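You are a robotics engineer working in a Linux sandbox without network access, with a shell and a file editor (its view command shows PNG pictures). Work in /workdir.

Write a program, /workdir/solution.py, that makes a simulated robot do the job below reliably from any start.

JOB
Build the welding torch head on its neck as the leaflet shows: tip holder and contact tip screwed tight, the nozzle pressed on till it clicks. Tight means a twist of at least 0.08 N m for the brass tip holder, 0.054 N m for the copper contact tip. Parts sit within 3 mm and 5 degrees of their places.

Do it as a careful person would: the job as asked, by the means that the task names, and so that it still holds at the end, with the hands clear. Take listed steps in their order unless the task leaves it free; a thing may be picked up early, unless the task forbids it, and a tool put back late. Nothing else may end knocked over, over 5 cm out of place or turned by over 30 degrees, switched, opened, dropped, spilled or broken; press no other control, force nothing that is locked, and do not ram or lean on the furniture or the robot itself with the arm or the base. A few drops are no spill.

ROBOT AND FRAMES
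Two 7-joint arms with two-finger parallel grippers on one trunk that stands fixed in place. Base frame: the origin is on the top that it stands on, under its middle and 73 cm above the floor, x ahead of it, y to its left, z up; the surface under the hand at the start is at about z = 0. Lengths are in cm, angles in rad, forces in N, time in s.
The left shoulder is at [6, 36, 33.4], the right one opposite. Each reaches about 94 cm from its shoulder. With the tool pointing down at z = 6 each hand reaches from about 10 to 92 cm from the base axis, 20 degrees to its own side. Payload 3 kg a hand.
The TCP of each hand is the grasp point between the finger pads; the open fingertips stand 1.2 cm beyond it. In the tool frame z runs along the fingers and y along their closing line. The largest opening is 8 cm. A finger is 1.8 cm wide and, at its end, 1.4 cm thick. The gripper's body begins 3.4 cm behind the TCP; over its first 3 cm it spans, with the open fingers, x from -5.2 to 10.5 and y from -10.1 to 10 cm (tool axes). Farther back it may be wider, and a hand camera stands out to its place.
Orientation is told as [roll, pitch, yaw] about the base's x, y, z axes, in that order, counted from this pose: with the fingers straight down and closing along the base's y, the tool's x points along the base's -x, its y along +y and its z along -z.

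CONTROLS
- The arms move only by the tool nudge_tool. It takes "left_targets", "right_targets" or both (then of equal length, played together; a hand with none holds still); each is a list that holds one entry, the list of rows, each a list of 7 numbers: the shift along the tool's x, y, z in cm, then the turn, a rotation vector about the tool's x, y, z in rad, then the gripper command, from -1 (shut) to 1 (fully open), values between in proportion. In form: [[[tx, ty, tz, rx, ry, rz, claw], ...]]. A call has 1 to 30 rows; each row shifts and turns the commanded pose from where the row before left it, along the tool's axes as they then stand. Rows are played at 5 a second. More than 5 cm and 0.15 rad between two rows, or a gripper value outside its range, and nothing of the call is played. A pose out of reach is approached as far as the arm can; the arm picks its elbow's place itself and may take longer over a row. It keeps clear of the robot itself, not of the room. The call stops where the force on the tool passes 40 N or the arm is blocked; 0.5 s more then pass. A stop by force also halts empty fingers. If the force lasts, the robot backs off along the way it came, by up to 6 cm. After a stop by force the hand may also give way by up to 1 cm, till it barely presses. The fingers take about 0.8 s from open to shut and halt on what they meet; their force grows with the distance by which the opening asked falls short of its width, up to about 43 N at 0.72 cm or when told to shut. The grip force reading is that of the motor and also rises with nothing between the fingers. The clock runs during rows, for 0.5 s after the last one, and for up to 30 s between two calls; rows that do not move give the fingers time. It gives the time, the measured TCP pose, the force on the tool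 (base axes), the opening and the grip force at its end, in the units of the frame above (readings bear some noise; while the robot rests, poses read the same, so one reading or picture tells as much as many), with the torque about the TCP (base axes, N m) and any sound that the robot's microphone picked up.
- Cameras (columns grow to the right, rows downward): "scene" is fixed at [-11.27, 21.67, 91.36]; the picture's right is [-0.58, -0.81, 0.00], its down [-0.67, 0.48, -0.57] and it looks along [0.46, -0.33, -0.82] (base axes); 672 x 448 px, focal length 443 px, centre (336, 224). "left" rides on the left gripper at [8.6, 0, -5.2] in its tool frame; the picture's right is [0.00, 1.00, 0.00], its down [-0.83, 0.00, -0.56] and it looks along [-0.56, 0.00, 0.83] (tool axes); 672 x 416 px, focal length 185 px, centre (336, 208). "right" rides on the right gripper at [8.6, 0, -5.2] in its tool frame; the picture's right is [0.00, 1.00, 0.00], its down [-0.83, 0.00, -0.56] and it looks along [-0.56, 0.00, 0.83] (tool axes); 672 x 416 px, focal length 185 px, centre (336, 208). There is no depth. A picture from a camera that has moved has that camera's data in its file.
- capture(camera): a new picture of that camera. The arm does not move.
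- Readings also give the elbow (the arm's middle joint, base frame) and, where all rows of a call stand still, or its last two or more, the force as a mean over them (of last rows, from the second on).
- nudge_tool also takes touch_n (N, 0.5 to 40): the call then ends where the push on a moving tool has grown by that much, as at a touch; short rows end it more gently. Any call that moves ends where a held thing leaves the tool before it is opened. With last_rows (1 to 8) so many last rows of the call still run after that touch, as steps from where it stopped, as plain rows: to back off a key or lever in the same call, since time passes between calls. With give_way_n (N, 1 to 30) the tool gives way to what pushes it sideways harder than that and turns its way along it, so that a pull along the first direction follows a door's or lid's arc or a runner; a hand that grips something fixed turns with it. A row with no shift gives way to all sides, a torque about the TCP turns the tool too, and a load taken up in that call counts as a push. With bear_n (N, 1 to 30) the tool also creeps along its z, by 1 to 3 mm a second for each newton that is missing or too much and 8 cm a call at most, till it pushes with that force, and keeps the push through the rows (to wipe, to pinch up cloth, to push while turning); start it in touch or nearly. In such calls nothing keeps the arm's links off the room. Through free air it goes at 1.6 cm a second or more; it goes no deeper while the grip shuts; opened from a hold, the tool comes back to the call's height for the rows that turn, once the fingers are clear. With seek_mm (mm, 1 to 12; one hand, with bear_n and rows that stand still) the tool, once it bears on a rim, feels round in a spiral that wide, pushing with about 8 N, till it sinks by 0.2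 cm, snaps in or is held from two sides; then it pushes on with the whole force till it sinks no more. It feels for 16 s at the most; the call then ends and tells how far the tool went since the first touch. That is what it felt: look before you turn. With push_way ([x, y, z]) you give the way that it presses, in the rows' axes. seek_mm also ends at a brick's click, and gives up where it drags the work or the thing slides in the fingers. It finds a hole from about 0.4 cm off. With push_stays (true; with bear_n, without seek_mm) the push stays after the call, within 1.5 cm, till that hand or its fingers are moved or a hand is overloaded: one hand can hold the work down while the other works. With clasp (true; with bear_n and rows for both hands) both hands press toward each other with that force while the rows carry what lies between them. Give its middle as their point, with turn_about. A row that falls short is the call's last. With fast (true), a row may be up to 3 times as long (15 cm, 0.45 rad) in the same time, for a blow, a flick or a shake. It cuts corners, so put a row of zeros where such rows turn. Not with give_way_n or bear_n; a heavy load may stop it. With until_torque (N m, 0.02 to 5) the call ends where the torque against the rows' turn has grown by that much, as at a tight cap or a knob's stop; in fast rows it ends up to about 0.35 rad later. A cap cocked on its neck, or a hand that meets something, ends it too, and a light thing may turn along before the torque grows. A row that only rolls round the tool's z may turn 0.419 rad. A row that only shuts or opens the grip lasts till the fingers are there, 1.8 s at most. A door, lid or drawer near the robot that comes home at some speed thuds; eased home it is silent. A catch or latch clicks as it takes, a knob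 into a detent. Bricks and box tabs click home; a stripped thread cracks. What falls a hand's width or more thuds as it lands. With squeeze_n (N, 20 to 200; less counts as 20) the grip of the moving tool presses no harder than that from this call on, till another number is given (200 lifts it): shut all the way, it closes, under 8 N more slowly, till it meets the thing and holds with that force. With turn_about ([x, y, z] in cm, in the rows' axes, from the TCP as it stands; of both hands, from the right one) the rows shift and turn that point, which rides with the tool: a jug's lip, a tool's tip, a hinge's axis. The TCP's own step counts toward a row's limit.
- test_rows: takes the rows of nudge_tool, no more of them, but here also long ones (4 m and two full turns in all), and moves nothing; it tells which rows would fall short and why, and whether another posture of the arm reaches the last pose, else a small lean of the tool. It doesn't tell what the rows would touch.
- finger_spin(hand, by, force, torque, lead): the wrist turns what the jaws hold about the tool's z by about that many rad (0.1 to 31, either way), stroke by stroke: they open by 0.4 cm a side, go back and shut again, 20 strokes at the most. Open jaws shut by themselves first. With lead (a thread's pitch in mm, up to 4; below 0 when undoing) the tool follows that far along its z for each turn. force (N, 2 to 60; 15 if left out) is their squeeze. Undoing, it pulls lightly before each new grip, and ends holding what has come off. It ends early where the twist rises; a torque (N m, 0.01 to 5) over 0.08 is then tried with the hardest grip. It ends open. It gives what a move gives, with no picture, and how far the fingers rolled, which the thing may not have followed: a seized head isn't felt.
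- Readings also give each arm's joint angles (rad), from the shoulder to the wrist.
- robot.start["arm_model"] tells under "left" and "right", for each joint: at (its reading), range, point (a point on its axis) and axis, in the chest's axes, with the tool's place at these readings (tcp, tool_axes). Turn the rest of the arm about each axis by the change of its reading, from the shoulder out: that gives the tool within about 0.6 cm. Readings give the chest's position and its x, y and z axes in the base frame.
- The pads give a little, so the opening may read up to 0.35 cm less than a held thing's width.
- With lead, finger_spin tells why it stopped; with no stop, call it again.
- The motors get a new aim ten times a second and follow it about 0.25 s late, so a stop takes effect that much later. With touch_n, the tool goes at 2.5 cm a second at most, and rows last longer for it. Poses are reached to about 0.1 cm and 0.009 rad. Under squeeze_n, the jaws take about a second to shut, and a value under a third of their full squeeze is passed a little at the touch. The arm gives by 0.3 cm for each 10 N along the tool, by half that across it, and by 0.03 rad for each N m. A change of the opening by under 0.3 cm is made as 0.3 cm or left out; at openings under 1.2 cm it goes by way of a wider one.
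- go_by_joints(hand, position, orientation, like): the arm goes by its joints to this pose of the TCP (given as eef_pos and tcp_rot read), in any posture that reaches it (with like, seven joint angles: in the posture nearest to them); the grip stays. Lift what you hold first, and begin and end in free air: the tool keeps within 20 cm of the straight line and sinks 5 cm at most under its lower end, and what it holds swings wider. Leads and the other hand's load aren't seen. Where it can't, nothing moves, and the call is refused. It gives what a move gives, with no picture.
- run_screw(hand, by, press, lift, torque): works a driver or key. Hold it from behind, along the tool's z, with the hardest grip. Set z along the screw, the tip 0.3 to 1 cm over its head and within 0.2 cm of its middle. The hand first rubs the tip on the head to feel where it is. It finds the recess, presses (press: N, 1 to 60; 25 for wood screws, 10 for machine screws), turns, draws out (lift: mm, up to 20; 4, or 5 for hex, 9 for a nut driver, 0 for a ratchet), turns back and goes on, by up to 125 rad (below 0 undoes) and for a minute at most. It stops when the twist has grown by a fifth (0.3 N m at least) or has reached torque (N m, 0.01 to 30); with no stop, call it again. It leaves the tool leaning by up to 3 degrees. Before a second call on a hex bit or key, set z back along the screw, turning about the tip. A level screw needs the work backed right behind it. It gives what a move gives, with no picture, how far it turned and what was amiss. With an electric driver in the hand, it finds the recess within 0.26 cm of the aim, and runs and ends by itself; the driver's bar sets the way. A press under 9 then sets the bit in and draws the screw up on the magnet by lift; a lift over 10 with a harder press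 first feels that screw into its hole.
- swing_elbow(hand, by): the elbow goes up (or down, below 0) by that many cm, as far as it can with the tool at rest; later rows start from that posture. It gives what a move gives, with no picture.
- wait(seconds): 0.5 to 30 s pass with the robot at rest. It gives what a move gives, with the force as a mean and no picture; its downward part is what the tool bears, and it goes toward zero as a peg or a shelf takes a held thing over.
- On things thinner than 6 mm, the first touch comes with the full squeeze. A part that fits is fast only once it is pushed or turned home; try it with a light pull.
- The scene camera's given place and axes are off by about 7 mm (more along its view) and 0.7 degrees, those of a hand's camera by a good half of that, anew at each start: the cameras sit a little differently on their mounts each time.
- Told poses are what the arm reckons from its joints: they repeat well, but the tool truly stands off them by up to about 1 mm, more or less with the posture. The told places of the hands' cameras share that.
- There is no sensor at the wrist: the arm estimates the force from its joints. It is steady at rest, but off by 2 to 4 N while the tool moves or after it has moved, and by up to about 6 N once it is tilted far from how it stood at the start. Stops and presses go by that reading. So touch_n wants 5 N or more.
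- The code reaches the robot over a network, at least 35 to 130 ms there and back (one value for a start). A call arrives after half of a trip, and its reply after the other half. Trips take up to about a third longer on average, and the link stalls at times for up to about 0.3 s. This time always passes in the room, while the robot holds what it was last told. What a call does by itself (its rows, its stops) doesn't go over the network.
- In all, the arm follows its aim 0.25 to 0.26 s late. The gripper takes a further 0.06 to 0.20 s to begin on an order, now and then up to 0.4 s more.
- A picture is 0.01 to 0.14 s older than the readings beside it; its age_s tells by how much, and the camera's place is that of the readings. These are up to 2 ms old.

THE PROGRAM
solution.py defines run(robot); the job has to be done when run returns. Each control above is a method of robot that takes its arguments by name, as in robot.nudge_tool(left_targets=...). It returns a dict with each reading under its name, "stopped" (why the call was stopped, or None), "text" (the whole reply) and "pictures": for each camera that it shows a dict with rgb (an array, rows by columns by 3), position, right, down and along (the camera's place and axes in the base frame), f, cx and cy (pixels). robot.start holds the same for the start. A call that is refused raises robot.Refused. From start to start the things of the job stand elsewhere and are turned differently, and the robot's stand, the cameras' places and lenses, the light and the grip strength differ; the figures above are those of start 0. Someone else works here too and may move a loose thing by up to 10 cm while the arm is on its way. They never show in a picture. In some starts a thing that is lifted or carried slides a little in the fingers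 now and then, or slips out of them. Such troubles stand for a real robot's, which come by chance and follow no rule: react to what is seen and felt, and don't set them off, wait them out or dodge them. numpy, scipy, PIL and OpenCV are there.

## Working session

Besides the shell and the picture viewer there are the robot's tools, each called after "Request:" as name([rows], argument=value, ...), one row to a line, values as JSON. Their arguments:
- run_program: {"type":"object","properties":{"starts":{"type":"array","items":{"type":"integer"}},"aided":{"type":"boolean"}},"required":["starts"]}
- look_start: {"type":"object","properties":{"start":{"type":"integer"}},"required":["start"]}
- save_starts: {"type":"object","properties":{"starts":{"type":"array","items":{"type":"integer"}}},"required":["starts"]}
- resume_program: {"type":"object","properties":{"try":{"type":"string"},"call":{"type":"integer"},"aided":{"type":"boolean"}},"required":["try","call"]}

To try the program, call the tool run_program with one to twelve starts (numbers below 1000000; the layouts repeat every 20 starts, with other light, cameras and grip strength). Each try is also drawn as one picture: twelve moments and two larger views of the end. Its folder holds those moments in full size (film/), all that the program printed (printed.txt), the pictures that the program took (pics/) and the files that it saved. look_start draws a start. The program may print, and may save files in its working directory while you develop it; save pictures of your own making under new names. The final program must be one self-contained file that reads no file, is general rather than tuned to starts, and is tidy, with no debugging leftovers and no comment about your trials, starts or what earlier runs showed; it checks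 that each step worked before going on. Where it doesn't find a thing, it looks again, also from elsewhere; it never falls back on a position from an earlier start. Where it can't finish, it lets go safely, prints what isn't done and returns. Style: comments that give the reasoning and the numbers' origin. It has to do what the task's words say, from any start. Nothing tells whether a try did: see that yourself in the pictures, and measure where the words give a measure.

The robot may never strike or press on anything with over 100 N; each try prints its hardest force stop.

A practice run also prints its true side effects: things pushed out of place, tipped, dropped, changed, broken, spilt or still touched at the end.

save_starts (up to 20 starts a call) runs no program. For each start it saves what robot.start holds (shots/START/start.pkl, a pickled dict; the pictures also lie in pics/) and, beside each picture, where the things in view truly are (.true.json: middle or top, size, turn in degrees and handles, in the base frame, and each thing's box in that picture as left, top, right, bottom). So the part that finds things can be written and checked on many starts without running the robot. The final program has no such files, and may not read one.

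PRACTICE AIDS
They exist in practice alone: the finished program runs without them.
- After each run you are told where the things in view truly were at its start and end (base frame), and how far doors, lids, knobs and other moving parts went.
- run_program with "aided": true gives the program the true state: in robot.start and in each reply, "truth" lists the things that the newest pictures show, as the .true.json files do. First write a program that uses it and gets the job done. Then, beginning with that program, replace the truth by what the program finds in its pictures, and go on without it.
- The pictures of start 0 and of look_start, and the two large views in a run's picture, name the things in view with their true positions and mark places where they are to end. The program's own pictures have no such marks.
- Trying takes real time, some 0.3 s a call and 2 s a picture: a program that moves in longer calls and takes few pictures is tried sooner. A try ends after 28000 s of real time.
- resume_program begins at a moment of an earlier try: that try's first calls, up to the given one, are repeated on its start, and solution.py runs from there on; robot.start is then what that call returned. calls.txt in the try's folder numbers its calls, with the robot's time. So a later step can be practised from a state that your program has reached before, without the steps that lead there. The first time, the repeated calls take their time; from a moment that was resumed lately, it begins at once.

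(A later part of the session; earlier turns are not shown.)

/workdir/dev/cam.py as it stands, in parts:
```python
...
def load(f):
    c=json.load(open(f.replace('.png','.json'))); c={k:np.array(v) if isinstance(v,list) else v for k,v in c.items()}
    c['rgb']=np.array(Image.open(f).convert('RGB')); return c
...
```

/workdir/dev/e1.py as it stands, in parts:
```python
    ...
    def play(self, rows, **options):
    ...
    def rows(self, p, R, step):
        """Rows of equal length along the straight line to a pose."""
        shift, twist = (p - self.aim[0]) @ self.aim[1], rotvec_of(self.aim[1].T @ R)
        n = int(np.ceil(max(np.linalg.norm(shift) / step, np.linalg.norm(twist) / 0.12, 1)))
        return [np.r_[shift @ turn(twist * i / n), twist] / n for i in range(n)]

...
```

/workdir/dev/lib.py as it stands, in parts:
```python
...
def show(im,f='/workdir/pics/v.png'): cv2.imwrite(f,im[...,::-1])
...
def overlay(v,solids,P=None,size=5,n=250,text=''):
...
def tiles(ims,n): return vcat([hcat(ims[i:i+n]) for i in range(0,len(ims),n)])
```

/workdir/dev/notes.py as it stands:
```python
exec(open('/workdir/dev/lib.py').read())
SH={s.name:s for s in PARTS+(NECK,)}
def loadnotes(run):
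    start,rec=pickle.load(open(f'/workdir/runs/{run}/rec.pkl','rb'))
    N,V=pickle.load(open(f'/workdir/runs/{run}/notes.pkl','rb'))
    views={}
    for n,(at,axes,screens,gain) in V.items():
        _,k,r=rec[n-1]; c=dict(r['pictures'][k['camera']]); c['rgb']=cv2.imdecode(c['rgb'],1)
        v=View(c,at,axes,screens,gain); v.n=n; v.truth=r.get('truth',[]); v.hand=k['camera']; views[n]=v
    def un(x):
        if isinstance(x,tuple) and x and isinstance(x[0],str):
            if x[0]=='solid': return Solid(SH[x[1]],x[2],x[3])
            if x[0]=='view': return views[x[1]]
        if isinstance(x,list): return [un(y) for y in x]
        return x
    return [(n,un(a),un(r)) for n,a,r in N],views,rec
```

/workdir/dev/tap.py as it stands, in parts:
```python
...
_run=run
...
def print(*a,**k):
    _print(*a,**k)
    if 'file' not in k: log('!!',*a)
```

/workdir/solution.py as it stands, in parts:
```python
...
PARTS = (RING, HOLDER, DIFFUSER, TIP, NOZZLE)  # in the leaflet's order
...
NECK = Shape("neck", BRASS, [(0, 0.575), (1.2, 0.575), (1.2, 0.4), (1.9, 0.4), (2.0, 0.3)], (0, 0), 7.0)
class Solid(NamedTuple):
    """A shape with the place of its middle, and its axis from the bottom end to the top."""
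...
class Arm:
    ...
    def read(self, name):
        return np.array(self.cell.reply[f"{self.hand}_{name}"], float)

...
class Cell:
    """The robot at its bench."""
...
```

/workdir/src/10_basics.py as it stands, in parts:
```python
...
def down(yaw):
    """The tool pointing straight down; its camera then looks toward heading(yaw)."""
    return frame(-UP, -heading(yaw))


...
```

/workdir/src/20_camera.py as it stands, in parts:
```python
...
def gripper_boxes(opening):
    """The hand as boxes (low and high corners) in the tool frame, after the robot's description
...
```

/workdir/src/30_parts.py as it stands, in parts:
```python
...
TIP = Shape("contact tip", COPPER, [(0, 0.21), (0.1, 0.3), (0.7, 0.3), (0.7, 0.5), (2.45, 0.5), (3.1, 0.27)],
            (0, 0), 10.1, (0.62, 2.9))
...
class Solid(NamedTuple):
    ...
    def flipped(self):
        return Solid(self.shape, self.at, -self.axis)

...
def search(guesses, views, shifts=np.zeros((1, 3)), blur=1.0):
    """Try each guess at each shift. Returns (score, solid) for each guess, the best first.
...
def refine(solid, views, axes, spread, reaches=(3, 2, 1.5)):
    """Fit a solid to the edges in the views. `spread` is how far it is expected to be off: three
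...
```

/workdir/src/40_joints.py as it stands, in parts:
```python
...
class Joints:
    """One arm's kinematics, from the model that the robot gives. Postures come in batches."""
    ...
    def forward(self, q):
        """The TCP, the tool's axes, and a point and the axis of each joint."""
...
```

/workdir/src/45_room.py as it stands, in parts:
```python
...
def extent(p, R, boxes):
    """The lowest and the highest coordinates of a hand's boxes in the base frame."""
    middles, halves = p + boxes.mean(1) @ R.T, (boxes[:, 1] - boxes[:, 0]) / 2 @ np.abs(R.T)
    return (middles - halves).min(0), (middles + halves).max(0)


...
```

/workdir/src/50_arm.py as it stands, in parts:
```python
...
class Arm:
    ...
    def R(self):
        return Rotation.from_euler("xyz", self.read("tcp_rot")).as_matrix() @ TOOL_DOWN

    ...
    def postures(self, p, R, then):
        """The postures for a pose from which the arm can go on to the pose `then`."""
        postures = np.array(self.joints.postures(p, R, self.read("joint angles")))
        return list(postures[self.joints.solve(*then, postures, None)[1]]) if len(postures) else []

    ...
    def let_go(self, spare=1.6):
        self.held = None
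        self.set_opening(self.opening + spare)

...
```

View /workdir/runs/028_start10/film.png

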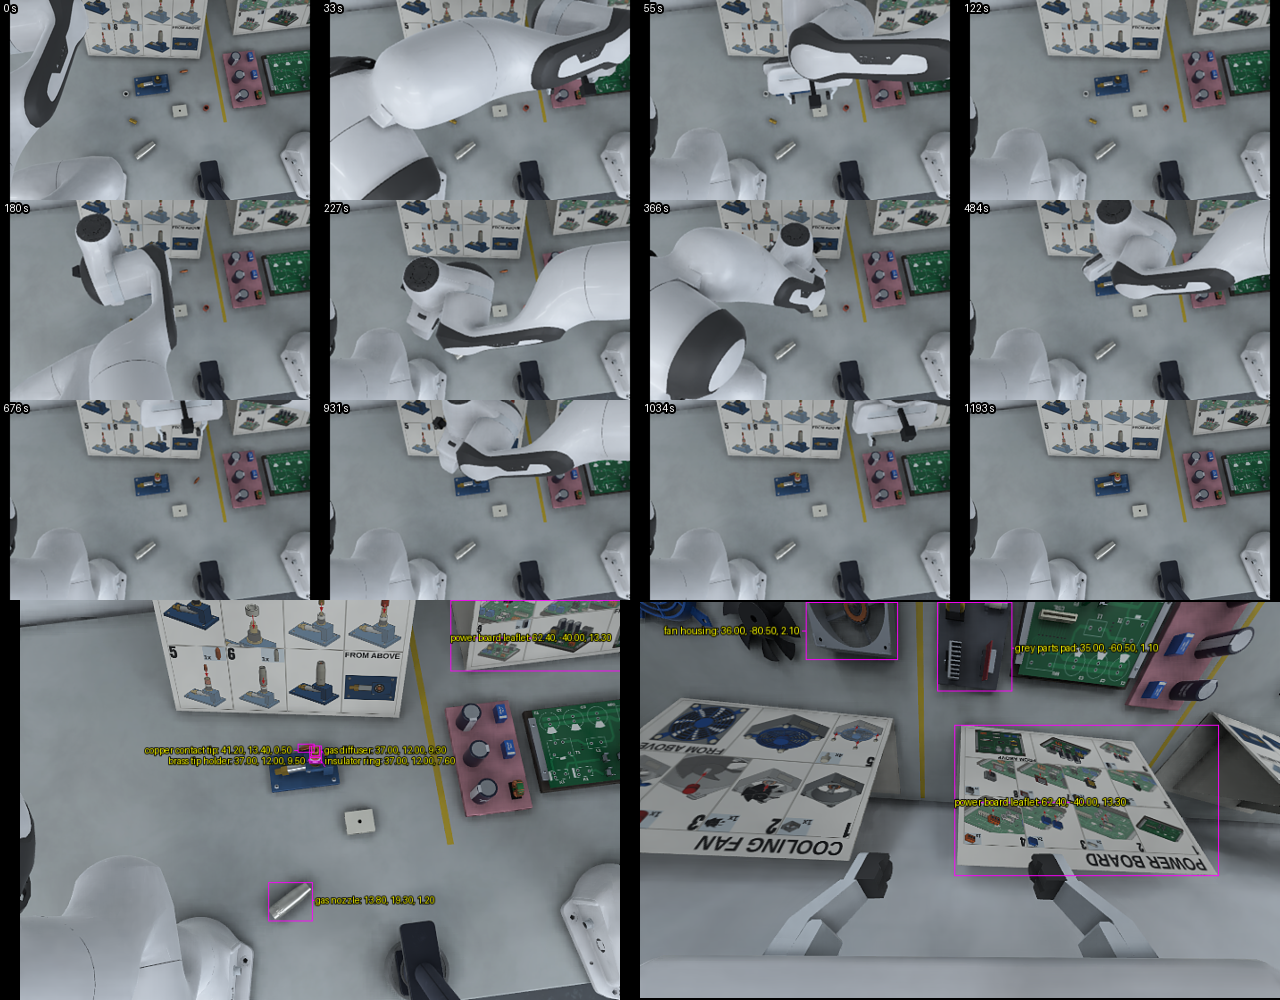

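```bash
cd /workdir && sed -n 426,463p runs/028_start10/log.txt | cut -c1-210; echo; sed -n 396,426p runs/028_start3/log.txt | cut -c1-210
```

```text
>> hand_over (, right)
#319 go_by_joints REFUSED [36.  0. 22.] it found no way there; nothing moved
#320 go_by r t 724.1 [35.98, 0.02, 22.05] [-0.005, -0.789, 1.573] op 0.88 F [0.9, 2.1, 3.1] 
#321 nudge r t 725.5 [35.99, 0.01, 22.05] [-0.005, -0.787, 1.573] op 0.88 F [0.7, 2.2, 3.0] targets=4 
#322 capture right ring [37.0, 12.0, 7.6]/0 diffuser [37.0, 12.0, 9.3]/0 holder [37.0, 12.0, 9.5]/0 tip [36.0, 1.1, 22.0]/45 nozzle [13.8, 19.3, 1.2]/90
  = refit_held (tip@[35.99  1.37 22.  ]/[-0.    0.71  0.71], v322, [35.99  0.01 22.05], [[ 0.   -1.    0.  ] [-0.71  0.    0.71] [-0.71 -0.   -0.71]) -> tip@[35.99  1.37 22.  ]/[-0.    0.71  0.71] 0.0s
#323 nudge l t 728.1 [54.94, 62.08, 37.73] [-0.035, 0.054, -0.084] op 3.01 F [-1.7, 1.5, -1.2] targets=1 
#324 go_by l t 731.0 [41.42, 55.32, 41.81] [0.004, -0.009, 0.001] op 3.01 F [0.0, 2.8, -2.3] 
#325 go_by l t 733.7 [35.95, 4.41, 29.29] [0.005, -0.784, -1.578] op 3.01 F [0.8, 2.1, -1.9] 
#326 nudge l t 735.1 [35.96, 4.45, 29.32] [0.005, -0.784, -1.578] op 3.01 F [0.2, 2.7, -0.8] targets=4 
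#327 nudge l t 736.5 [35.96, 4.45, 29.32] [0.005, -0.784, -1.578] op 3.01 F [0.1, 2.8, -1.0] targets=4 
#328 capture left ring [37.0, 12.0, 7.6]/0 diffuser [37.0, 12.0, 9.3]/0 holder [37.0, 12.0, 9.5]/0 tip [36.0, 1.1, 22.0]/45 nozzle [13.8, 19.3, 1.2]/90
#329 nudge l t 738.3 [35.99, 4.37, 25.1] [0.004, -0.792, -1.578] op 3.01 F [0.6, 2.6, 0.6] targets=5 
#330 capture left ring [37.0, 12.0, 7.6]/0 diffuser [37.0, 12.0, 9.3]/0 holder [37.0, 12.0, 9.5]/0 tip [36.0, 1.1, 22.0]/45 nozzle [13.8, 19.3, 1.2]/90
#331 nudge l t 740.1 [36.01, 2.06, 22.91] [0.003, -0.791, -1.578] op 2.99 F [-1.1, 4.0, 0.0] targets=5 
#332 capture left ring [37.0, 12.0, 7.6]/0 diffuser [37.0, 12.0, 9.3]/0 holder [37.0, 12.0, 9.5]/0 tip [36.0, 1.1, 22.0]/45 nozzle [13.8, 19.3, 1.2]/90
#333 nudge l t 741.8 [36.03, 1.96, 22.92] [0.003, -0.789, -1.576] op 3.01 F [0.5, 7.2, -0.5] targets=4 
#334 nudge l t 743.6 [36.04, 1.94, 22.96] [0.006, -0.787, -1.578] op 0.92 F [-0.3, 6.8, 0.8] targets=1 squeeze=25 
#335 nudge r t 744.6 [36.0, -0.05, 21.96] [-0.004, -0.787, 1.573] op 2.46 F [0.5, -3.6, 2.7] targets=1 
#336 nudge r t 746.4 [35.91, -4.98, 26.9] [-0.004, -0.787, 1.573] op 2.49 F [0.8, 2.6, 1.3] targets=6 
#337 go_by r t 749.2 [41.34, -55.34, 41.84] [-0.008, -0.014, 0.0] op 2.49 F [1.0, 2.9, 0.9] 
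#338 go_by r t 752.1 [54.93, -62.16, 37.77] [0.031, 0.058, 0.082] op 2.49 F [1.0, 1.3, 1.4] 
>> put_on (, left)
#339 go_by l t 756.0 [36.91, 12.07, 20.99] [0.0, -0.003, -0.503] op 0.92 F [-0.7, -0.3, 0.3] 
#340 nudge l t 757.6 [36.93, 12.08, 15.61] [0.0, -0.003, -0.504] op 0.92 F [0.0, 1.4, 0.3] targets=5 
#341 capture left ring [37.0, 12.0, 7.6]/0 diffuser [37.0, 12.0, 9.3]/0 holder [37.0, 12.0, 9.5]/0 tip [36.8, 12.1, 14.3]/0 nozzle [13.8, 19.3, 1.2]/90
  = refit_held (tip@[36.96 12.06 14.15]/[-0.  0.  1.], v341, [36.93 12.08 15.61], [[-0.88  0.48  0.  ] [ 0.48  0.88 -0.  ] [-0.    0.   -1.  ]) -> tip@[37.03 12.03 14.03]/[-0.03  0.02  1.  ] 0.1s
#342 nudge l t 759.2 [36.93, 12.08, 14.51] [-0.003, 0.028, -0.499] op 0.92 F [-0.5, 0.5, -1.3] targets=4 
#343 nudge l t 760.9 [36.94, 12.07, 13.69] [-0.003, 0.03, -0.499] op 0.92 F [-0.6, 0.3, 0.0] targets=7 touch_n=7.0 stopped in row 5 (left hand): the force on the tool changed by as much
#344 nudge l t 761.9 [36.94, 12.07, 13.68] [-0.003, 0.03, -0.499] op 2.53 F [-0.6, 0.5, -0.3] targets=1 
#345 nudge l t 763.3 [36.95, 12.07, 15.62] [-0.003, 0.03, -0.499] op 2.53 F [-0.2, 2.4, -2.8] targets=4 
#346 nudge l t 764.5 [36.95, 12.06, 15.61] [0.005, 0.031, -0.497] op 6.03 F [0.8, 2.2, -2.2] targets=1 
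#347 nudge l t 766.0 [37.01, 12.05, 15.52] [0.005, 0.005, -0.497] op 6.03 F [-1.3, 1.2, -0.6] targets=4 
#348 nudge l t 769.4 [37.03, 12.07, 15.48] [0.0, -0.002, 0.801] op 6.03 F [0.6, 1.9, 0.1] targets=14 
#349 capture left ring [37.0, 12.0, 7.6]/0 diffuser [37.0, 12.0, 9.3]/0 holder [37.0, 12.0, 9.5]/0 tip [41.2, 13.4, 0.5]/90 nozzle [13.8, 19.3, 1.2]/90
#350 nudge l t 773.0 [37.04, 12.05, 15.41] [0.003, 0.0, -0.503] op 6.03 F [-1.1, 3.3, -2.4] targets=14 
#351 capture left ring [37.0, 12.0, 7.6]/0 diffuser [37.0, 12.0, 9.3]/0 holder [37.0, 12.0, 9.5]/0 tip [41.2, 13.4, 0.5]/90 nozzle [13.8, 19.3, 1.2]/90
  = find_on_neck (tip@[36.99 12.06 11.65]/[0. 0. 1.], (v349, v351)) -> None 0.2s

>> hand_over (, left)
#300 go_by l t 711.1 [36.02, 0.04, 22.01] [0.0, -0.783, -1.569] op 0.86 F [-0.3, 1.1, -0.7] 
#301 nudge l t 712.4 [36.02, 0.02, 22.0] [0.0, -0.783, -1.567] op 0.86 F [-0.2, 1.1, -0.6] targets=4 
#302 capture left ring [37.0, 7.0, 7.6]/0 diffuser [37.0, 7.0, 9.3]/0 holder [37.0, 7.0, 9.5]/0 tip [36.0, -1.2, 22.0]/45 nozzle [19.5, -5.5, 1.2]/90
  = refit_held (tip@[36.03 -1.33 22.  ]/[ 0.   -0.71  0.7 ], v302, [36.02  0.02 22.  ], [[-0.    1.    0.  ] [ 0.71  0.   -0.71] [-0.71 -0.   -0.71]) -> tip@[36.03 -1.33 22.  ]/[ 0.   -0.71  0.7 ] 0.0s
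#303 nudge r t 713.3 [54.97, -62.1, 37.8] [0.032, 0.056, 0.086] op 2.94 F [-0.7, 0.5, 0.4] targets=1 
#304 go_by r t 716.1 [41.37, -55.31, 41.88] [-0.009, -0.011, -0.004] op 2.94 F [0.3, 2.2, 1.3] 
#305 go_by r t 718.7 [36.0, -4.47, 29.3] [-0.003, -0.793, 1.58] op 2.94 F [-1.4, 1.6, 2.2] 
#306 nudge r t 720.1 [36.01, -4.48, 29.29] [-0.002, -0.793, 1.578] op 2.94 F [-1.3, 1.5, 2.2] targets=4 
#307 nudge r t 721.5 [36.01, -4.48, 29.29] [-0.002, -0.793, 1.578] op 2.94 F [-1.3, 1.4, 2.2] targets=4 
#308 capture right ring [37.0, 7.0, 7.6]/0 diffuser [37.0, 7.0, 9.3]/0 holder [37.0, 7.0, 9.5]/0 tip [36.0, -1.2, 22.0]/45 nozzle [19.5, -5.5, 1.2]/90
#309 nudge r t 723.2 [36.09, -4.28, 25.08] [-0.005, -0.806, 1.576] op 2.94 F [-0.4, 1.8, 2.0] targets=5 
#310 capture right ring [37.0, 7.0, 7.6]/0 diffuser [37.0, 7.0, 9.3]/0 holder [37.0, 7.0, 9.5]/0 tip [36.0, -1.2, 22.0]/45 nozzle [19.5, -5.5, 1.2]/90
#311 nudge r t 725.0 [36.1, -2.0, 22.96] [-0.007, -0.813, 1.58] op 2.9 F [-0.7, 0.6, 5.4] targets=5 
#312 capture right ring [37.0, 7.0, 7.6]/0 diffuser [37.0, 7.0, 9.3]/0 holder [37.0, 7.0, 9.5]/0 tip [36.0, -1.1, 22.0]/45 nozzle [19.5, -5.5, 1.2]/90
#313 nudge r t 726.5 [36.12, -1.97, 22.98] [-0.007, -0.811, 1.573] op 2.94 F [-0.8, -1.2, 4.2] targets=4 
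#314 nudge r t 728.3 [36.14, -1.96, 23.03] [-0.005, -0.81, 1.574] op 0.89 F [-1.5, -1.9, 3.7] targets=1 squeeze=25 
#315 nudge l t 729.3 [36.06, 0.03, 21.96] [0.002, -0.782, -1.567] op 2.44 F [2.2, 3.5, -2.0] targets=1 
#316 nudge l t 731.1 [36.06, 4.94, 26.91] [0.002, -0.784, -1.569] op 2.48 F [0.2, 2.0, -1.1] targets=6 
#317 go_by l t 734.2 [41.3, 55.36, 41.85] [0.005, -0.01, -0.002] op 2.48 F [1.2, 0.9, -1.2] 
#318 go_by l t 737.0 [54.87, 62.17, 37.72] [-0.037, 0.052, -0.084] op 2.48 F [-0.3, 0.6, -0.9] 
>> put_on (, right)
#319 go_by r t 741.4 [37.02, 7.01, 20.99] [0.004, 0.0, 0.499] op 0.92 F [-1.4, 0.0, 0.4] 
#320 nudge r t 742.9 [37.06, 7.02, 15.63] [0.004, -0.002, 0.501] op 0.92 F [-0.4, 1.2, 2.0] targets=5 
#321 capture right ring [37.0, 7.0, 7.6]/0 diffuser [37.0, 7.0, 9.3]/0 holder [37.0, 7.0, 9.5]/0 tip [36.9, 6.9, 14.1]/1 nozzle [19.5, -5.5, 1.2]/90
  = refit_held (tip@[37.07  7.03 14.24]/[ 0. -0.  1.], v321, [37.06  7.02 15.63], [[-0.88 -0.48 -0.  ] [-0.48  0.88  0.  ] [-0.    0.   -1.  ]) -> tip@[37.13  7.06 13.86]/[-0.03 -0.02  1.  ] 0.1s
#322 nudge r t 744.5 [37.0, 7.09, 14.81] [0.002, 0.039, 0.501] op 0.92 F [-0.5, 1.5, 1.4] targets=4 
#323 nudge r t 746.4 [37.06, 7.08, 13.87] [0.002, 0.039, 0.501] op 0.92 F [-1.8, 0.9, 2.4] targets=7 touch_n=7.0 stopped in row 6 (right hand): the force on the tool changed by as muc
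#324 nudge r t 747.4 [37.06, 7.08, 13.87] [0.002, 0.039, 0.501] op 2.51 F [-1.8, 0.9, 1.9] targets=1  heard: thud
#325 nudge r t 748.8 [37.05, 7.09, 15.65] [0.002, 0.039, 0.501] op 2.51 F [-0.1, 0.6, 0.0] targets=4 
#326 nudge r t 749.9 [37.05, 7.08, 15.65] [0.002, 0.039, 0.501] op 6.01 F [-0.2, 0.5, 0.0] targets=1 
```

```bash
cd /workdir && grep -E '^ *(318|319|320|343|344)\b' runs/028_start10/calls.txt | cut -c1-150; tail -2 runs/028_start10/calls.txt | cut -c1-100; grep '^#' runs/028_start10/log.txt | tail -1 | cut -c1-60; grep -c REFUSED runs/028_start10/log.txt
cat > dev/replay.py <<'EOF'
"""replay.py RUN CALL [CALL..]: replays a tapped run offline and saves the cell's state after these calls (tap numbering)"""
import pickle,sys,os,cv2,numpy as np,copy
run=sys.argv[1]; stops=sorted(map(int,sys.argv[2:]))
start,rec=pickle.load(open(f'/workdir/runs/{run}/rec.pkl','rb'))
os.makedirs('/tmp/rp',exist_ok=True); os.chdir('/tmp/rp')
src=open(f'/workdir/runs/{run}/solution.py').read().split('# ---- development only')[0]
ns={'__name__':'sol','print':lambda *a,**k:None}; exec(src,ns)
cells=[]; init=ns['Cell'].__init__
def _i(s,r): init(s,r); cells.append(s)
ns['Cell'].__init__=_i
def plain(x):
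    if isinstance(x,ns['Solid']): return ('solid',x.shape.name,x.at,x.axis)
    if isinstance(x,ns['Shape']): return ('shape',x.name)
    if isinstance(x,ns['Arm']): return ('arm',x.hand)
    if isinstance(x,dict): return ('dict',[(plain(k),plain(v)) for k,v in x.items()])
    if isinstance(x,list): return [plain(y) for y in x]
    return x
class Refused(Exception): pass
class Fake:
    def __init__(s): s.start=start; s.Refused=Refused; s.i=0
    def __getattr__(s,n):
        def f(**k):
            if s.i in stops:
                c=cells[0]
                st=dict(model={a:b for a,b in start.items() if a not in('pictures','truth')},reply={a:b for a,b in c.reply.items() if a not in('pictures','truth')},
                        cell={a:plain(b) for a,b in vars(c).items() if a not in('robot','reply','room','arms')},
                        room={a:plain(b) for a,b in vars(c.room).items()},arms=[{a:plain(b) for a,b in vars(m).items() if a not in('cell','joints')} for m in c.arms])
                pickle.dump(st,open(f'/workdir/runs/{run}/state{s.i}.pkl','wb')); print('saved',s.i,'call no.',s.i-sum(isinstance(r[2],tuple) for r in rec[:s.i]))
                if s.i==stops[-1]: os._exit(0)
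            name,kk,r=rec[s.i]; s.i+=1; assert name==n,(s.i,name,n)
            if isinstance(r,tuple): raise Refused(r[1])
            r=dict(r); r['pictures']={a:dict(b,rgb=cv2.imdecode(b['rgb'],1)) for a,b in r['pictures'].items()}
            return r
        return f
sys.stdout.reconfigure(line_buffering=True)
ns['run'](Fake())
EOF
cat > dev/restore.py <<'EOF'
def restore(robot,st):
    SH={s.name:s for s in PARTS+(NECK,)}
    first=robot.start; robot.start=st['model']; c=Cell(robot); c.reply=dict(st['reply'])
    def un(x):
        if isinstance(x,tuple) and x and isinstance(x[0],str):
            if x[0]=='solid': return Solid(SH[x[1]],x[2],x[3])
            if x[0]=='shape': return SH[x[1]]
            if x[0]=='arm': return c.arms[x[1]=='right']
            if x[0]=='dict': return {un(k):un(v) for k,v in x[1]}
        if isinstance(x,list): return [un(y) for y in x]
        return x
    for a,b in st['cell'].items(): setattr(c,a,un(b))
    for a,b in st['room'].items(): setattr(c.room,a,un(b))
    for m,d in zip(c.arms,st['arms']):
        for a,b in d.items(): setattr(m,a,un(b))
        m.unreached=[]
    return c
EOF
cat > dev/mkres.py <<'EOF'
"""mkres.py RUN CALL SCRIPT: solution.py = src + tap + the state after that call + SCRIPT (uses cell, left, right, robot)"""
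import sys,glob,base64,zlib,textwrap,os,subprocess
run,call,script=sys.argv[1:4]
f=f'/workdir/runs/{run}/state{call}.pkl'
if not os.path.exists(f): subprocess.run(['python3','/workdir/dev/replay.py',run,call])
s=''.join(open(x).read() for x in sorted(glob.glob('/workdir/src/*.py'))+['/workdir/dev/tap.py','/workdir/dev/restore.py'])
s+='import base64,zlib\n_ST=%r\n'%base64.b64encode(zlib.compress(open(f,'rb').read()))
s+='def _run(robot):\n    cell=restore(robot,_pk.loads(zlib.decompress(base64.b64decode(_ST)))); left,right=cell.arms\n'+textwrap.indent(open(script).read(),'    ')
compile(s,'x','exec'); open('/workdir/solution.py','w').write(s)
EOF
time python3 dev/replay.py 028_start10 318 338 343
```

```text
318 717.9 s nudge_tool
319 724.1 s go_by_joints
320 725.5 s nudge_tool
343 761.9 s nudge_tool
344 763.3 s nudge_tool
563 1190.6 s nudge_tool
564 1193.0 s nudge_tool
#565 nudge r t 1193.0 [54.96, -62.08, 37.7] [0.032, 0.056, 0
1
saved 318 call no. 318
saved 338 call no. 337
saved 343 call no. 342
real	1m1.784s
user	1m8.112s
sys	0m5.341s
```

```bash
cd /workdir && cat > /tmp/x1.py <<'EOF'
arm=left
def tell(tag):
    r=robot.capture(camera='left'); t=[t for t in r['truth'] if t['name'].endswith('contact tip')][0]
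    print(tag,arm.p,arm.read('wrist_force'),arm.opening,t['centre'],t['tilt'])
def extra(): print({k:v for k,v in cell.reply.items() if not k.startswith(('left','right','chest','text','truth','pict'))})
tell('start')
arm.play([np.zeros(6)]*5,bear_n=8,seek_mm=4); extra(); tell('seek')
arm.play([np.zeros(6)]*5,bear_n=8,seek_mm=4); extra(); tell('seek again')
p=arm.p.copy()
for d in ([0.25,0,0],[-0.25,0,0],[0,0.25,0],[0,-0.25,0],[0,0,0]):
    arm.play(arm.rows(p+arm.R@d,arm.aim[1],0.3)+[np.zeros(6)]*3); tell(str(d))
arm.let_go(); tell('released')
EOF
python3 dev/mkres.py 028_start10 343 /tmp/x1.py
```

```text
(no output)
```

Request:
resume_program(try="028_start10", call=342, aided=true)

```text
start 10: the program ran to its end; ended at 800 s after 17 calls; force stops 1, the hardest at 40 N; side effects: none; picture: runs/029_start10/film.png
truly, at the start (base frame, cm): insulator ring middle [34.7, 23.9, 0.6], turned 117.0 degrees; gas diffuser middle [25.8, -3.8, 1.1], turned -11.0 degrees; brass tip holder middle [24.4, 22.4, 0.7], turned -123.0 degrees; copper contact tip middle [40.7, 1.9, 0.5], turned -86.0 degrees; gas nozzle middle [13.8, 19.3, 1.2], turned 30.0 degrees; torch head leaflet middle [57.8, 14.4, 13.3], turned -99.0 degrees; striped capacitor middle [42.0, -16.5, 3.5], turned -90.0 degrees; striped capacitor middle [35.0, -16.5, 3.5], turned 0.0 degrees; board relay middle [42.5, -22.9, 2.1], turned 0.0 degrees; pink parts pad middle [35.0, -19.5, 0.6], turned -90.0 degrees; board relay middle [35.5, -22.9, 2.1], turned 0.0 degrees; striped capacitor middle [28.0, -16.5, 3.5], turned 180.0 degrees
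truly, at the end (base frame, cm): insulator ring middle [37.0, 12.0, 7.6], turned 179.0 degrees; gas diffuser middle [37.0, 12.0, 9.3], turned -41.0 degrees; brass tip holder middle [37.0, 12.0, 9.5], turned -74.0 degrees; gas nozzle middle [13.8, 19.3, 1.2], turned 30.0 degrees; contact tip rack middle [26.0, 5.5, 0.6], turned -90.0 degrees; torch head leaflet middle [57.8, 14.4, 13.3], turned -99.0 degrees; striped capacitor middle [35.0, -16.5, 3.5], turned 0.0 degrees; striped capacitor middle [42.0, -16.5, 3.5], turned -90.0 degrees; striped capacitor middle [28.0, -16.5, 3.5], turned 180.0 degrees; pink parts pad middle [35.0, -19.5, 0.6], turned -90.0 degrees; board relay middle [35.5, -22.9, 2.1], turned 0.0 degrees; board relay middle [42.5, -22.9, 2.1], turned 0.0 degrees; ring choke middle [28.0, -22.9, 2.6], turned 0.0 degrees; power board leaflet middle [62.4, -40.0, 13.3], turned -90.0 degrees; grey parts pad middle [35.0, -60.5, 1.1], turned -90.0 degrees; fan housing middle [36.0, -80.5, 2.1], turned -90.0 degrees
start [36.94 12.07 13.69] [-0.6  0.3  0. ] 0.92 [36.8, 12.1, 12.3] 4
{'stopped': None, 't': 773.5, 'heard': 'thud', 'stops so far': '1, the hardest at 40 N'}
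seek [36.89 12.14  7.36] [-1.1  4.9  9.2] 2.51 [41.0, 9.7, 0.5] 90
{'stopped': None, 't': 790.4, 'the left tool went since the first touch': [-0.23, 0.51, 0.02], 'stops so far': '1, the hardest at 40 N'}
seek again [36.63 12.64  7.39] [0.  1.9 4.8] 2.55 [41.0, 9.7, 0.5] 90
[0.25, 0, 0] [36.55 12.69  7.38] [2.4 0.2 3.4] 2.53 [41.0, 9.7, 0.5] 90
[-0.25, 0, 0] [36.6  12.65  7.38] [-4.8  5.   5.6] 2.53 [41.0, 9.7, 0.5] 90
[0, 0.25, 0] [36.63 12.65  7.38] [-7.3 -2.4  4.9] 2.6 [41.0, 9.7, 0.5] 90
[0, -0.25, 0] [36.62 12.63  7.38] [-3.3  5.6  5.7] 2.53 [41.0, 9.7, 0.5] 90
[0, 0, 0] [36.61 12.63  7.38] [-3.4  5.6  5.7] 2.53 [41.0, 9.7, 0.5] 90
released [36.63 12.61  7.38] [-0.9  3.5 -0.6] 4.11 [41.0, 9.7, 0.5] 90
```

```bash
cd /workdir && sed -i 's/^arm=left/arm=left; arm.claw=-1.0/' /tmp/x1.py && python3 dev/mkres.py 028_start10 343 /tmp/x1.py
```

```text
(no output)
```

Request:
resume_program(try="028_start10", call=342, aided=true)

```text
start 10: the program ran to its end; ended at 784 s after 17 calls; force stops 0; side effects: none; picture: runs/030_start10/film.png
truly, at the start (base frame, cm): insulator ring middle [34.7, 23.9, 0.6], turned 117.0 degrees; gas diffuser middle [25.8, -3.8, 1.1], turned -11.0 degrees; brass tip holder middle [24.4, 22.4, 0.7], turned -123.0 degrees; copper contact tip middle [40.7, 1.9, 0.5], turned -86.0 degrees; gas nozzle middle [13.8, 19.3, 1.2], turned 30.0 degrees; torch head leaflet middle [57.8, 14.4, 13.3], turned -99.0 degrees; striped capacitor middle [42.0, -16.5, 3.5], turned -90.0 degrees; striped capacitor middle [35.0, -16.5, 3.5], turned 0.0 degrees; board relay middle [42.5, -22.9, 2.1], turned 0.0 degrees; pink parts pad middle [35.0, -19.5, 0.6], turned -90.0 degrees; board relay middle [35.5, -22.9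, 2.1], turned 0.0 degrees; striped capacitor middle [28.0, -16.5, 3.5], turned 180.0 degrees
truly, at the end (base frame, cm): insulator ring middle [37.0, 12.0, 7.6], turned 179.0 degrees; gas diffuser middle [37.0, 12.0, 9.3], turned -42.0 degrees; brass tip holder middle [37.0, 12.0, 9.5], turned -75.0 degrees; copper contact tip middle [37.0, 12.0, 12.1], turned -90.0 degrees; gas nozzle middle [13.8, 19.3, 1.2], turned 30.0 degrees; contact tip rack middle [26.0, 5.5, 0.6], turned -90.0 degrees; torch head leaflet middle [57.8, 14.4, 13.3], turned -99.0 degrees; striped capacitor middle [35.0, -16.5, 3.5], turned 0.0 degrees; striped capacitor middle [42.0, -16.5, 3.5], turned -90.0 degrees; striped capacitor middle [28.0, -16.5, 3.5], turned 180.0 degrees; pink parts pad middle [35.0, -19.5, 0.6], turned -90.0 degrees; board relay middle [35.5, -22.9, 2.1], turned 0.0 degrees; board relay middle [42.5, -22.9, 2.1], turned 0.0 degrees; ring choke middle [28.0, -22.9, 2.6], turned 0.0 degrees; power board leaflet middle [62.4, -40.0, 13.3], turned -90.0 degrees; grey parts pad middle [35.0, -60.5, 1.1], turned -90.0 degrees
start [36.94 12.07 13.69] [-0.6  0.3  0. ] 0.92 [36.8, 12.1, 12.3] 4
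{'stopped': 'stopped in row 5 (left hand): it sank and bears again, or is held from two sides; the commanded pose is now the measured one', 't': 769.8, 'the left tool went since the first touch': [0.17, -0.09, -0.43], 'stops so far': '1, the hardest at 40 N', 'stopped in row 5 (left hand)': 'it sank and bears again, or is held from two sides; the commanded pose is now the measured one'}
seek [37.22 11.95 13.21] [-2.1  1.3  0.2] 0.9 [37.0, 12.0, 12.1] 0
{'stopped': 'stopped in row 5 (left hand): it sank and bears again, or is held from two sides; the commanded pose is now the measured one', 't': 774.5, 'the left tool went since the first touch': [-0.01, 0.0, 0.0], 'stops so far': '1, the hardest at 40 N', 'stopped in row 5 (left hand)': 'it sank and bears again, or is held from two sides; the commanded pose is now the measured one'}
seek again [37.21 11.95 13.2 ] [-1.9  2.4 -0.1] 0.9 [37.0, 12.0, 12.1] 0
[0.25, 0, 0] [37.21 11.96 13.2 ] [ 3.5 -1.2  0.1] 0.9 [37.0, 12.0, 12.1] 0
[-0.25, 0, 0] [37.21 11.95 13.2 ] [-2.3  2.2  0. ] 0.9 [37.0, 12.0, 12.1] 0
[0, 0.25, 0] [37.22 11.96 13.2 ] [-6.7 -3.8  0.2] 0.9 [37.0, 12.0, 12.1] 0
[0, -0.25, 0] [37.22 11.95 13.2 ] [-2.9  1.8  0.2] 0.9 [37.0, 12.0, 12.1] 0
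[0, 0, 0] [37.22 11.95 13.2 ] [-2.8  1.9  0.3] 0.9 [37.0, 12.0, 12.1] 0
released [37.21 11.95 13.19] [-2.5  2.2  0. ] 2.51 [37.0, 12.0, 12.1] 0
```

```bash
cd /workdir && sed -n 265,367p runs/028_start10/log.txt | grep -E '=|>>' | grep -v '^#' | sed -E 's/\(v[0-9, v]*\)//' | cut -c1-200; echo; sed -n 150,226p runs/028_start3/log.txt | grep -E 'blocked|choose|^!!|>>|go_by|#15[12]' | cut -c1-220;  python3 - <<'EOF'
import pickle
s,rec=pickle.load(open('/workdir/runs/028_start3/rec.pkl','rb'))
for i,(n,k,r) in enumerate(rec):
    if not isinstance(r,tuple) and r.get('stopped') and 'changed by' not in r['stopped'] and 'twist' not in r['stopped']: print(i+1,r['stopped'],r['left_joint angles'],r['right_joint angles'])
print(s['arm_model']['left']['range'])
EOF
```

```text
>> inspect (, contact tip)
  = shows (v215, tip@[40.73  1.9   0.48]/[ 0.08 -1.   -0.02]) -> True 0.0s
  = settle (tip@[40.73  1.9   0.48]/[ 0.08 -1.   -0.02], ) -> tip@[40.71  1.93  0.45]/[ 0.09 -1.   -0.  ] 0.1s
>> straddle (, contact tip, )
  = choose_grasp (, tip@[40.71  1.93  0.45]/[ 0.09 -1.   -0.  ]) -> (right, rake p[39.16  0.37  1.47] rpy[ -0.  10. 135.] op8.0 c-0.19) 4.9s
  = shows (v218, tip@[40.71  1.93  0.45]/[ 0.09 -1.   -0.  ]) -> True 0.0s
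  = settle (tip@[40.71  1.93  0.45]/[ 0.09 -1.   -0.  ], ) -> tip@[40.71  1.92  0.45]/[ 0.09 -1.    0.  ] 0.2s
  = shows (v221, tip@[40.71  1.92  0.45]/[ 0.09 -1.    0.  ]) -> True 0.0s
  = settle (tip@[40.71  1.92  0.45]/[ 0.09 -1.    0.  ], ) -> tip@[40.71  1.93  0.44]/[ 0.09 -1.    0.  ] 0.3s
>> inspect (, contact tip)
>> survey (, (contact tip))
  = locate ['tip@[36.38 -2.12  0.43]/[ 0.73 -0.68 -0.1 ]'] neck [37.01 12.03  8.  ] 3s
  = shows (v252, tip@[36.59 -2.26  0.43]/[ 0.71 -0.7  -0.09]) -> True 0.0s
  = settle (tip@[36.59 -2.26  0.43]/[ 0.71 -0.7  -0.09], ) -> tip@[36.52 -2.13  0.46]/[-0.68  0.74  0.  ] 0.1s
>> straddle (, contact tip, )
  = choose_grasp (, tip@[36.52 -2.13  0.46]/[-0.68  0.74  0.  ]) -> (left, pass p[37.15 -2.82  1.33] rpy[  0.  -0. 132.] op2.6 c-0.89) 0.0s
  = shows (v255, tip@[36.52 -2.13  0.46]/[-0.68  0.74  0.  ]) -> True 0.0s
  = settle (tip@[36.52 -2.13  0.46]/[-0.68  0.74  0.  ], ) -> tip@[36.47 -2.09  0.44]/[ 0.69 -0.72  0.  ] 0.2s
  = choose_grasp (, tip@[36.47 -2.09  0.44]/[ 0.69 -0.72  0.  ]) -> (left, pass p[35.83 -1.41  1.33] rpy[  0.  -0. -46.] op2.6 c-1.50) 0.0s
  = shows (v260, tip@[36.47 -2.09  0.44]/[ 0.69 -0.72  0.  ]) -> True 0.0s
  = settle (tip@[36.47 -2.09  0.44]/[ 0.69 -0.72  0.  ], ) -> tip@[36.52 -2.14  0.43]/[-0.67  0.74  0.  ] 0.2s
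  = choose_grasp (, tip@[36.52 -2.14  0.43]/[-0.67  0.74  0.  ]) -> (left, pass p[37.14 -2.83  1.33] rpy[  0.  -0. 132.] op2.6 c-0.94) 0.0s
  = shows (v265, tip@[36.52 -2.14  0.43]/[-0.67  0.74  0.  ]) -> True 0.0s
  = settle (tip@[36.52 -2.14  0.43]/[-0.67  0.74  0.  ], ) -> tip@[36.52 -2.14  0.43]/[-0.67  0.74 -0.  ] 0.3s
  = shows (v268, tip@[36.52 -2.14  0.43]/[-0.67  0.74 -0.  ]) -> True 0.0s
  = settle (tip@[36.52 -2.14  0.43]/[-0.67  0.74 -0.  ], ) -> tip@[36.47 -2.1   0.4 ]/[ 0.69 -0.73  0.  ] 0.3s
  = choose_grasp (, tip@[36.47 -2.1   0.4 ]/[ 0.69 -0.73  0.  ]) -> (left, pass p[35.83 -1.42  1.33] rpy[  0.  -0. -47.] op2.6 c-1.50) 0.0s
  = shows (v273, tip@[36.47 -2.1   0.4 ]/[ 0.69 -0.73  0.  ]) -> True 0.0s
  = settle (tip@[36.47 -2.1   0.4 ]/[ 0.69 -0.73  0.  ], ) -> tip@[36.47 -2.1   0.4 ]/[ 0.69 -0.73  0.  ] 0.4s
  = shows (v276, tip@[36.47 -2.1   0.4 ]/[ 0.69 -0.73  0.  ]) -> True 0.0s
  = settle (tip@[36.47 -2.1   0.4 ]/[ 0.69 -0.73  0.  ], ) -> tip@[36.56 -2.19  0.38]/[-0.68  0.73 -0.  ] 0.5s

>> inspect (, tip holder)
#126 go_by l t 249.4 [35.0, 23.91, 21.0] [-0.003, 0.002, 1.724] op 5.97 F [-0.2, -0.4, 0.0] 
#131 go_by l t 261.8 [34.71, 25.86, 21.06] [-0.002, 0.0, -1.424] op 7.99 F [-1.0, 0.0, 0.0] 
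#132 nudge l t 264.1 [34.49, 25.75, 7.76] [-0.007, 0.001, -1.426] op 7.99 F [-0.8, 0.8, -1.1] targets=9 stopped in row 6 (left hand): the arm was blocked (arm near the robot'
!! Attempt 1: the left hand did not get where it was sent.
>> recover ()
>> fit (, tip holder)
>> inspect (, tip holder)
#135 go_by l t 272.4 [35.03, 23.89, 21.01] [-0.002, -0.003, 1.718] op 7.99 F [0.4, 0.8, -1.5] 
#140 go_by l t 282.7 [41.31, 55.39, 41.8] [0.002, -0.009, 0.003] op 7.99 F [0.0, -0.3, -1.0] 
#141 go_by l t 285.5 [54.91, 62.11, 37.77] [-0.032, 0.056, -0.082] op 7.99 F [-0.5, -1.1, -0.4] 
#142 go_by r t 288.3 [41.34, -55.27, 41.8] [-0.005, -0.01, -0.003] op 7.95 F [0.2, 0.6, 0.7] 
>> straddle (, tip holder, (v138, v147))
  = choose_grasp (, holder@[35.05 24.94  0.69]/[ 0.1  -0.99  0.  ]) -> (right, pass p[34.96 25.86  1.33] rpy[ -0.  -0. -84.] op3.0 c-1.50) 0.0s
!! Attempt 2: the right hand did not get where it was sent.
>> recover ()
>> fit (, tip holder)
>> inspect (, tip holder)
#151 go_by r t 310.7 [35.1, 23.91, 21.0] [-0.002, -0.002, 1.665] op 7.95 F [1.0, -0.4, 1.7] 
#152 nudge r t 313.0 [35.14, 23.95, 5.72] [-0.002, -0.004, 1.665] op 7.95 F [-0.6, -0.6, 1.3] targets=9 
#156 go_by r t 319.3 [34.02, 24.81, 20.98] [0.0, -0.003, 0.094] op 7.95 F [0.7, 0.8, 1.2] 
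>> straddle (, tip holder, (v154, v159))
  = choose_grasp (, holder@[35.06 25.    0.71]/[ 0.2  -0.98  0.  ]) -> (right, shift p[35.06 25.    1.34] rpy[ -0.   0. 102.] op2.4 c-1.50) 0.6s
#161 go_by r t 329.2 [35.05, 24.95, 20.97] [-0.002, 0.002, 1.77] op 7.95 F [-0.5, 0.2, 1.0] 
>> set_down (, right)
#171 go_by r t 345.5 [15.99, 7.98, 21.01] [-0.002, 0.0, 1.574] op 1.32 F [0.2, 0.8, 0.4] 
132 stopped in row 6 (left hand): the arm was blocked (arm near the robot's body); the commanded pose is now the measured one [-1.417, 0.131, 1.566, 2.974, -0.649, 0.218, -0.637] [-1.681, 0.08, 1.225, 1.902, -0.082, 1.276, -0.508]
[[-2.86234, 2.86234], [-1.72788, 1.72788], [-2.86234, 2.86234], [0.10472, 3.03687], [-2.86234, 2.86234], [-0.57596, 3.12414], [-3.64774, 2.07694]]
```

```bash
cd /workdir && cat > dev/t13.py <<'EOF'
exec(open('/workdir/dev/notes.py').read())
N,V,rec=loadnotes('028_start10')
S=[(a,r) for n,a,r in N if n=='settle' and a[0].shape is TIP and a[1][0].n==247]
(s,views),r=S[-1]
print([v.n for v in views])
L=[0.2,0.2,0.2,0.1,0.1,0.1]
A=refine(s,views,np.eye(3),L,(5,3,2,1.5))[0]; B=refine(s.flipped(),views,np.eye(3),L,(5,3,2,1.5))[0]
if A.axis[0]>0: A,B=B,A
print(A.at,A.axis,B.at,B.axis)
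ims=[]
for v in views:
    a,b=search([A],[v])[0][0],search([B],[v])[0][0]
    ims.append(overlay(v,[A,B],size=4.5,n=300,text='%d  %.2f %.2f'%(v.n,a,b)))
show(tiles(ims,4))
EOF
python3 dev/t13.py; sed -n 181,186p runs/028_start3/log.txt | cut -c1-200;  sed -n 171,180p runs/028_start3/log.txt | grep '^#' | cut -c1-150
```

```text
[247, 252, 255, 260, 265, 268, 273, 276]
[36.582 -2.262  0.394] [-0.704  0.71  -0.026] [36.491 -2.171  0.37 ] [ 0.706 -0.707  0.036]
>> straddle (, tip holder, (v138, v147))
  = choose_grasp (, holder@[35.05 24.94  0.69]/[ 0.1  -0.99  0.  ]) -> (right, pass p[34.96 25.86  1.33] rpy[ -0.  -0. -84.] op3.0 c-1.50) 0.0s
#148 nudge r t 301.3 [34.7, 25.83, 5.66] [-0.002, 0.002, -1.419] op 7.95 F [-0.9, 0.9, 1.6] targets=4 
!! Attempt 2: the right hand did not get where it was sent.
>> recover ()
#149 nudge r t 303.1 [34.7, 25.77, 10.66] [-0.002, 0.002, -1.419] op 7.95 F [-0.3, 0.4, -0.3] targets=6 
#141 go_by l t 285.5 [54.91, 62.11, 37.77] [-0.032, 0.056, -0.082] op 7.99 F [-0.5, -1.1, -0.4] 
#142 go_by r t 288.3 [41.34, -55.27, 41.8] [-0.005, -0.01, -0.003] op 7.95 F [0.2, 0.6, 0.7] 
#143 nudge r t 295.1 [34.7, 25.86, 34.88] [-0.002, 0.0, -1.419] op 7.95 F [0.3, -0.3, 0.5] targets=30 
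#144 nudge r t 295.8 [34.72, 25.85, 34.89] [-0.002, 0.002, -1.419] op 7.95 F [0.3, -0.3, 0.5] targets=1 
#145 nudge r t 299.0 [34.69, 25.83, 5.67] [-0.002, 0.002, -1.419] op 7.95 F [-0.8, 0.9, 1.5] targets=13 
#146 nudge r t 299.8 [34.7, 25.83, 5.67] [-0.002, 0.002, -1.419] op 7.95 F [-0.9, 0.9, 1.6] targets=1 
#147 capture right ring [37.0, 7.0, 7.6]/0 diffuser [27.0, -7.7, 1.1]/0 holder [35.0, 24.9, 0.7]/90 tip [44.6, 4.2, 0.5]/90 nozzle [19.5, -5.5, 1.2]/9
```

View /workdir/pics/v.png

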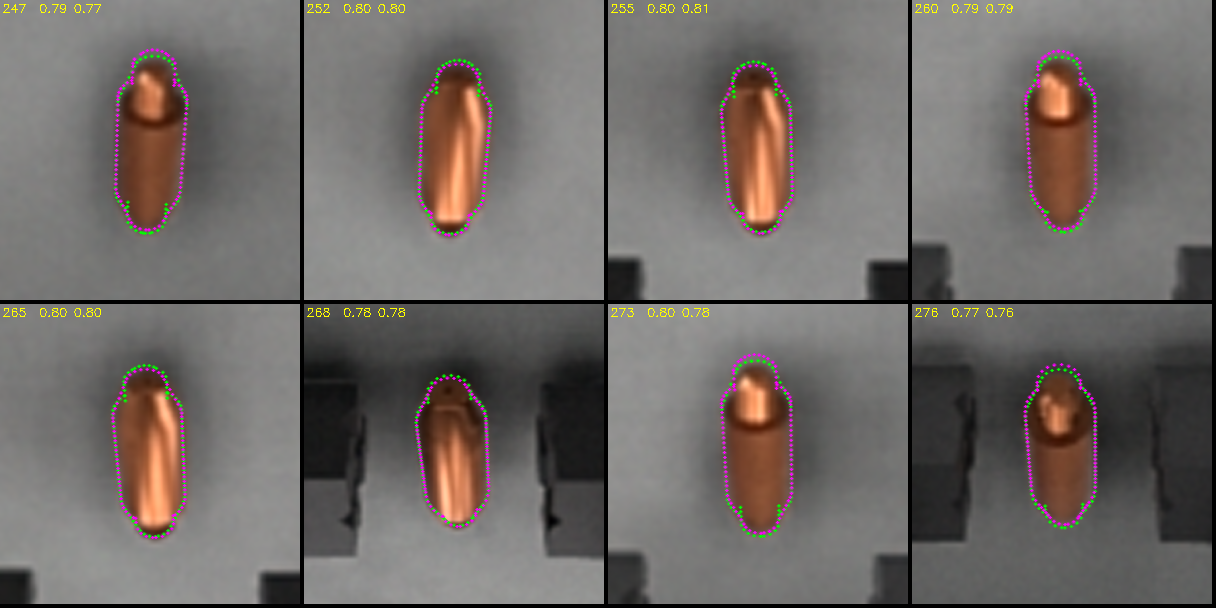

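```bash
cd /workdir && cat > /tmp/t.py <<'EOF'
exec(open('/workdir/dev/lib.py').read())
s,rec=pickle.load(open('/workdir/runs/028_start3/rec.pkl','rb'))
for i in (142,143,145,148): print(i,rec[i-1][2]['right_joint angles'],rec[i-1][2]['right_elbow'])
print(rec[147][2]['text'][-300:]); print(np.round(rec[147][1]['right_targets'][0][0],3))
J=Joints(s,'right'); print(J.range.T)
p=np.array([34.7,25.85,21]); R=down(-1.42); now=np.array(rec[141][2]['right_joint angles'])
for q in J.postures(p,R,now):
    P,RR,_,_=J.forward(now+np.linspace(0,1,9)[:,None]*(q-now))
    print(q,[round(extent(a,b,gripper_boxes(8))[1][0]) for a,b in zip(P,RR)],P[:,2].round())
EOF
python3 /tmp/t.py
```

```text
142 [-0.497, -0.503, -0.002, 2.353, -0.002, 1.279, -0.494] [-1.02, -32.21, 65.1]
143 [-1.115, -1.002, 1.648, 1.389, 1.0, 1.606, 2.07] [1.52, -8.19, 49.89]
145 [-1.319, -1.04, 2.295, 1.593, 0.922, 0.949, 2.068] [4.49, -5.39, 44.69]
148 [-1.319, -1.04, 2.295, 1.593, 0.92, 0.949, 2.068] [4.49, -5.39, 44.69]
f reach, approached as far as the arm can: row 1 (row 1: the arm would meet the robot's body; short by 0.9 cm and 0.052 rad)
right joints allow a turn about the tool's z of: [0.0, -5.934]
chest position: [0.0, 0.0, 33.4]
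chest axes: [[1.0, 0.0, 0.0], [0.0, 1.0, 0.0], [0.0, 0.0, 1.0]]
stops so far: 1
[-0.017  0.257  0.877  0.    -0.     0.054  1.   ]
[[-2.862 -1.728 -2.862  0.105 -2.862 -0.576 -3.648]
 [ 2.862  1.728  2.862  3.037  2.862  3.124  2.077]]
[ 0.334  0.849  1.054  1.597 -0.787  1.172 -3.298] [47, 58, 66, 70, 68, 67, 60, 54, 45] [42. 39. 36. 32. 29. 25. 23. 21. 21.]
[ 0.653  0.61   0.585  1.63  -0.381  1.017 -3.505] [47, 57, 65, 69, 68, 68, 62, 55, 45] [42. 41. 39. 36. 34. 30. 27. 24. 21.]
```

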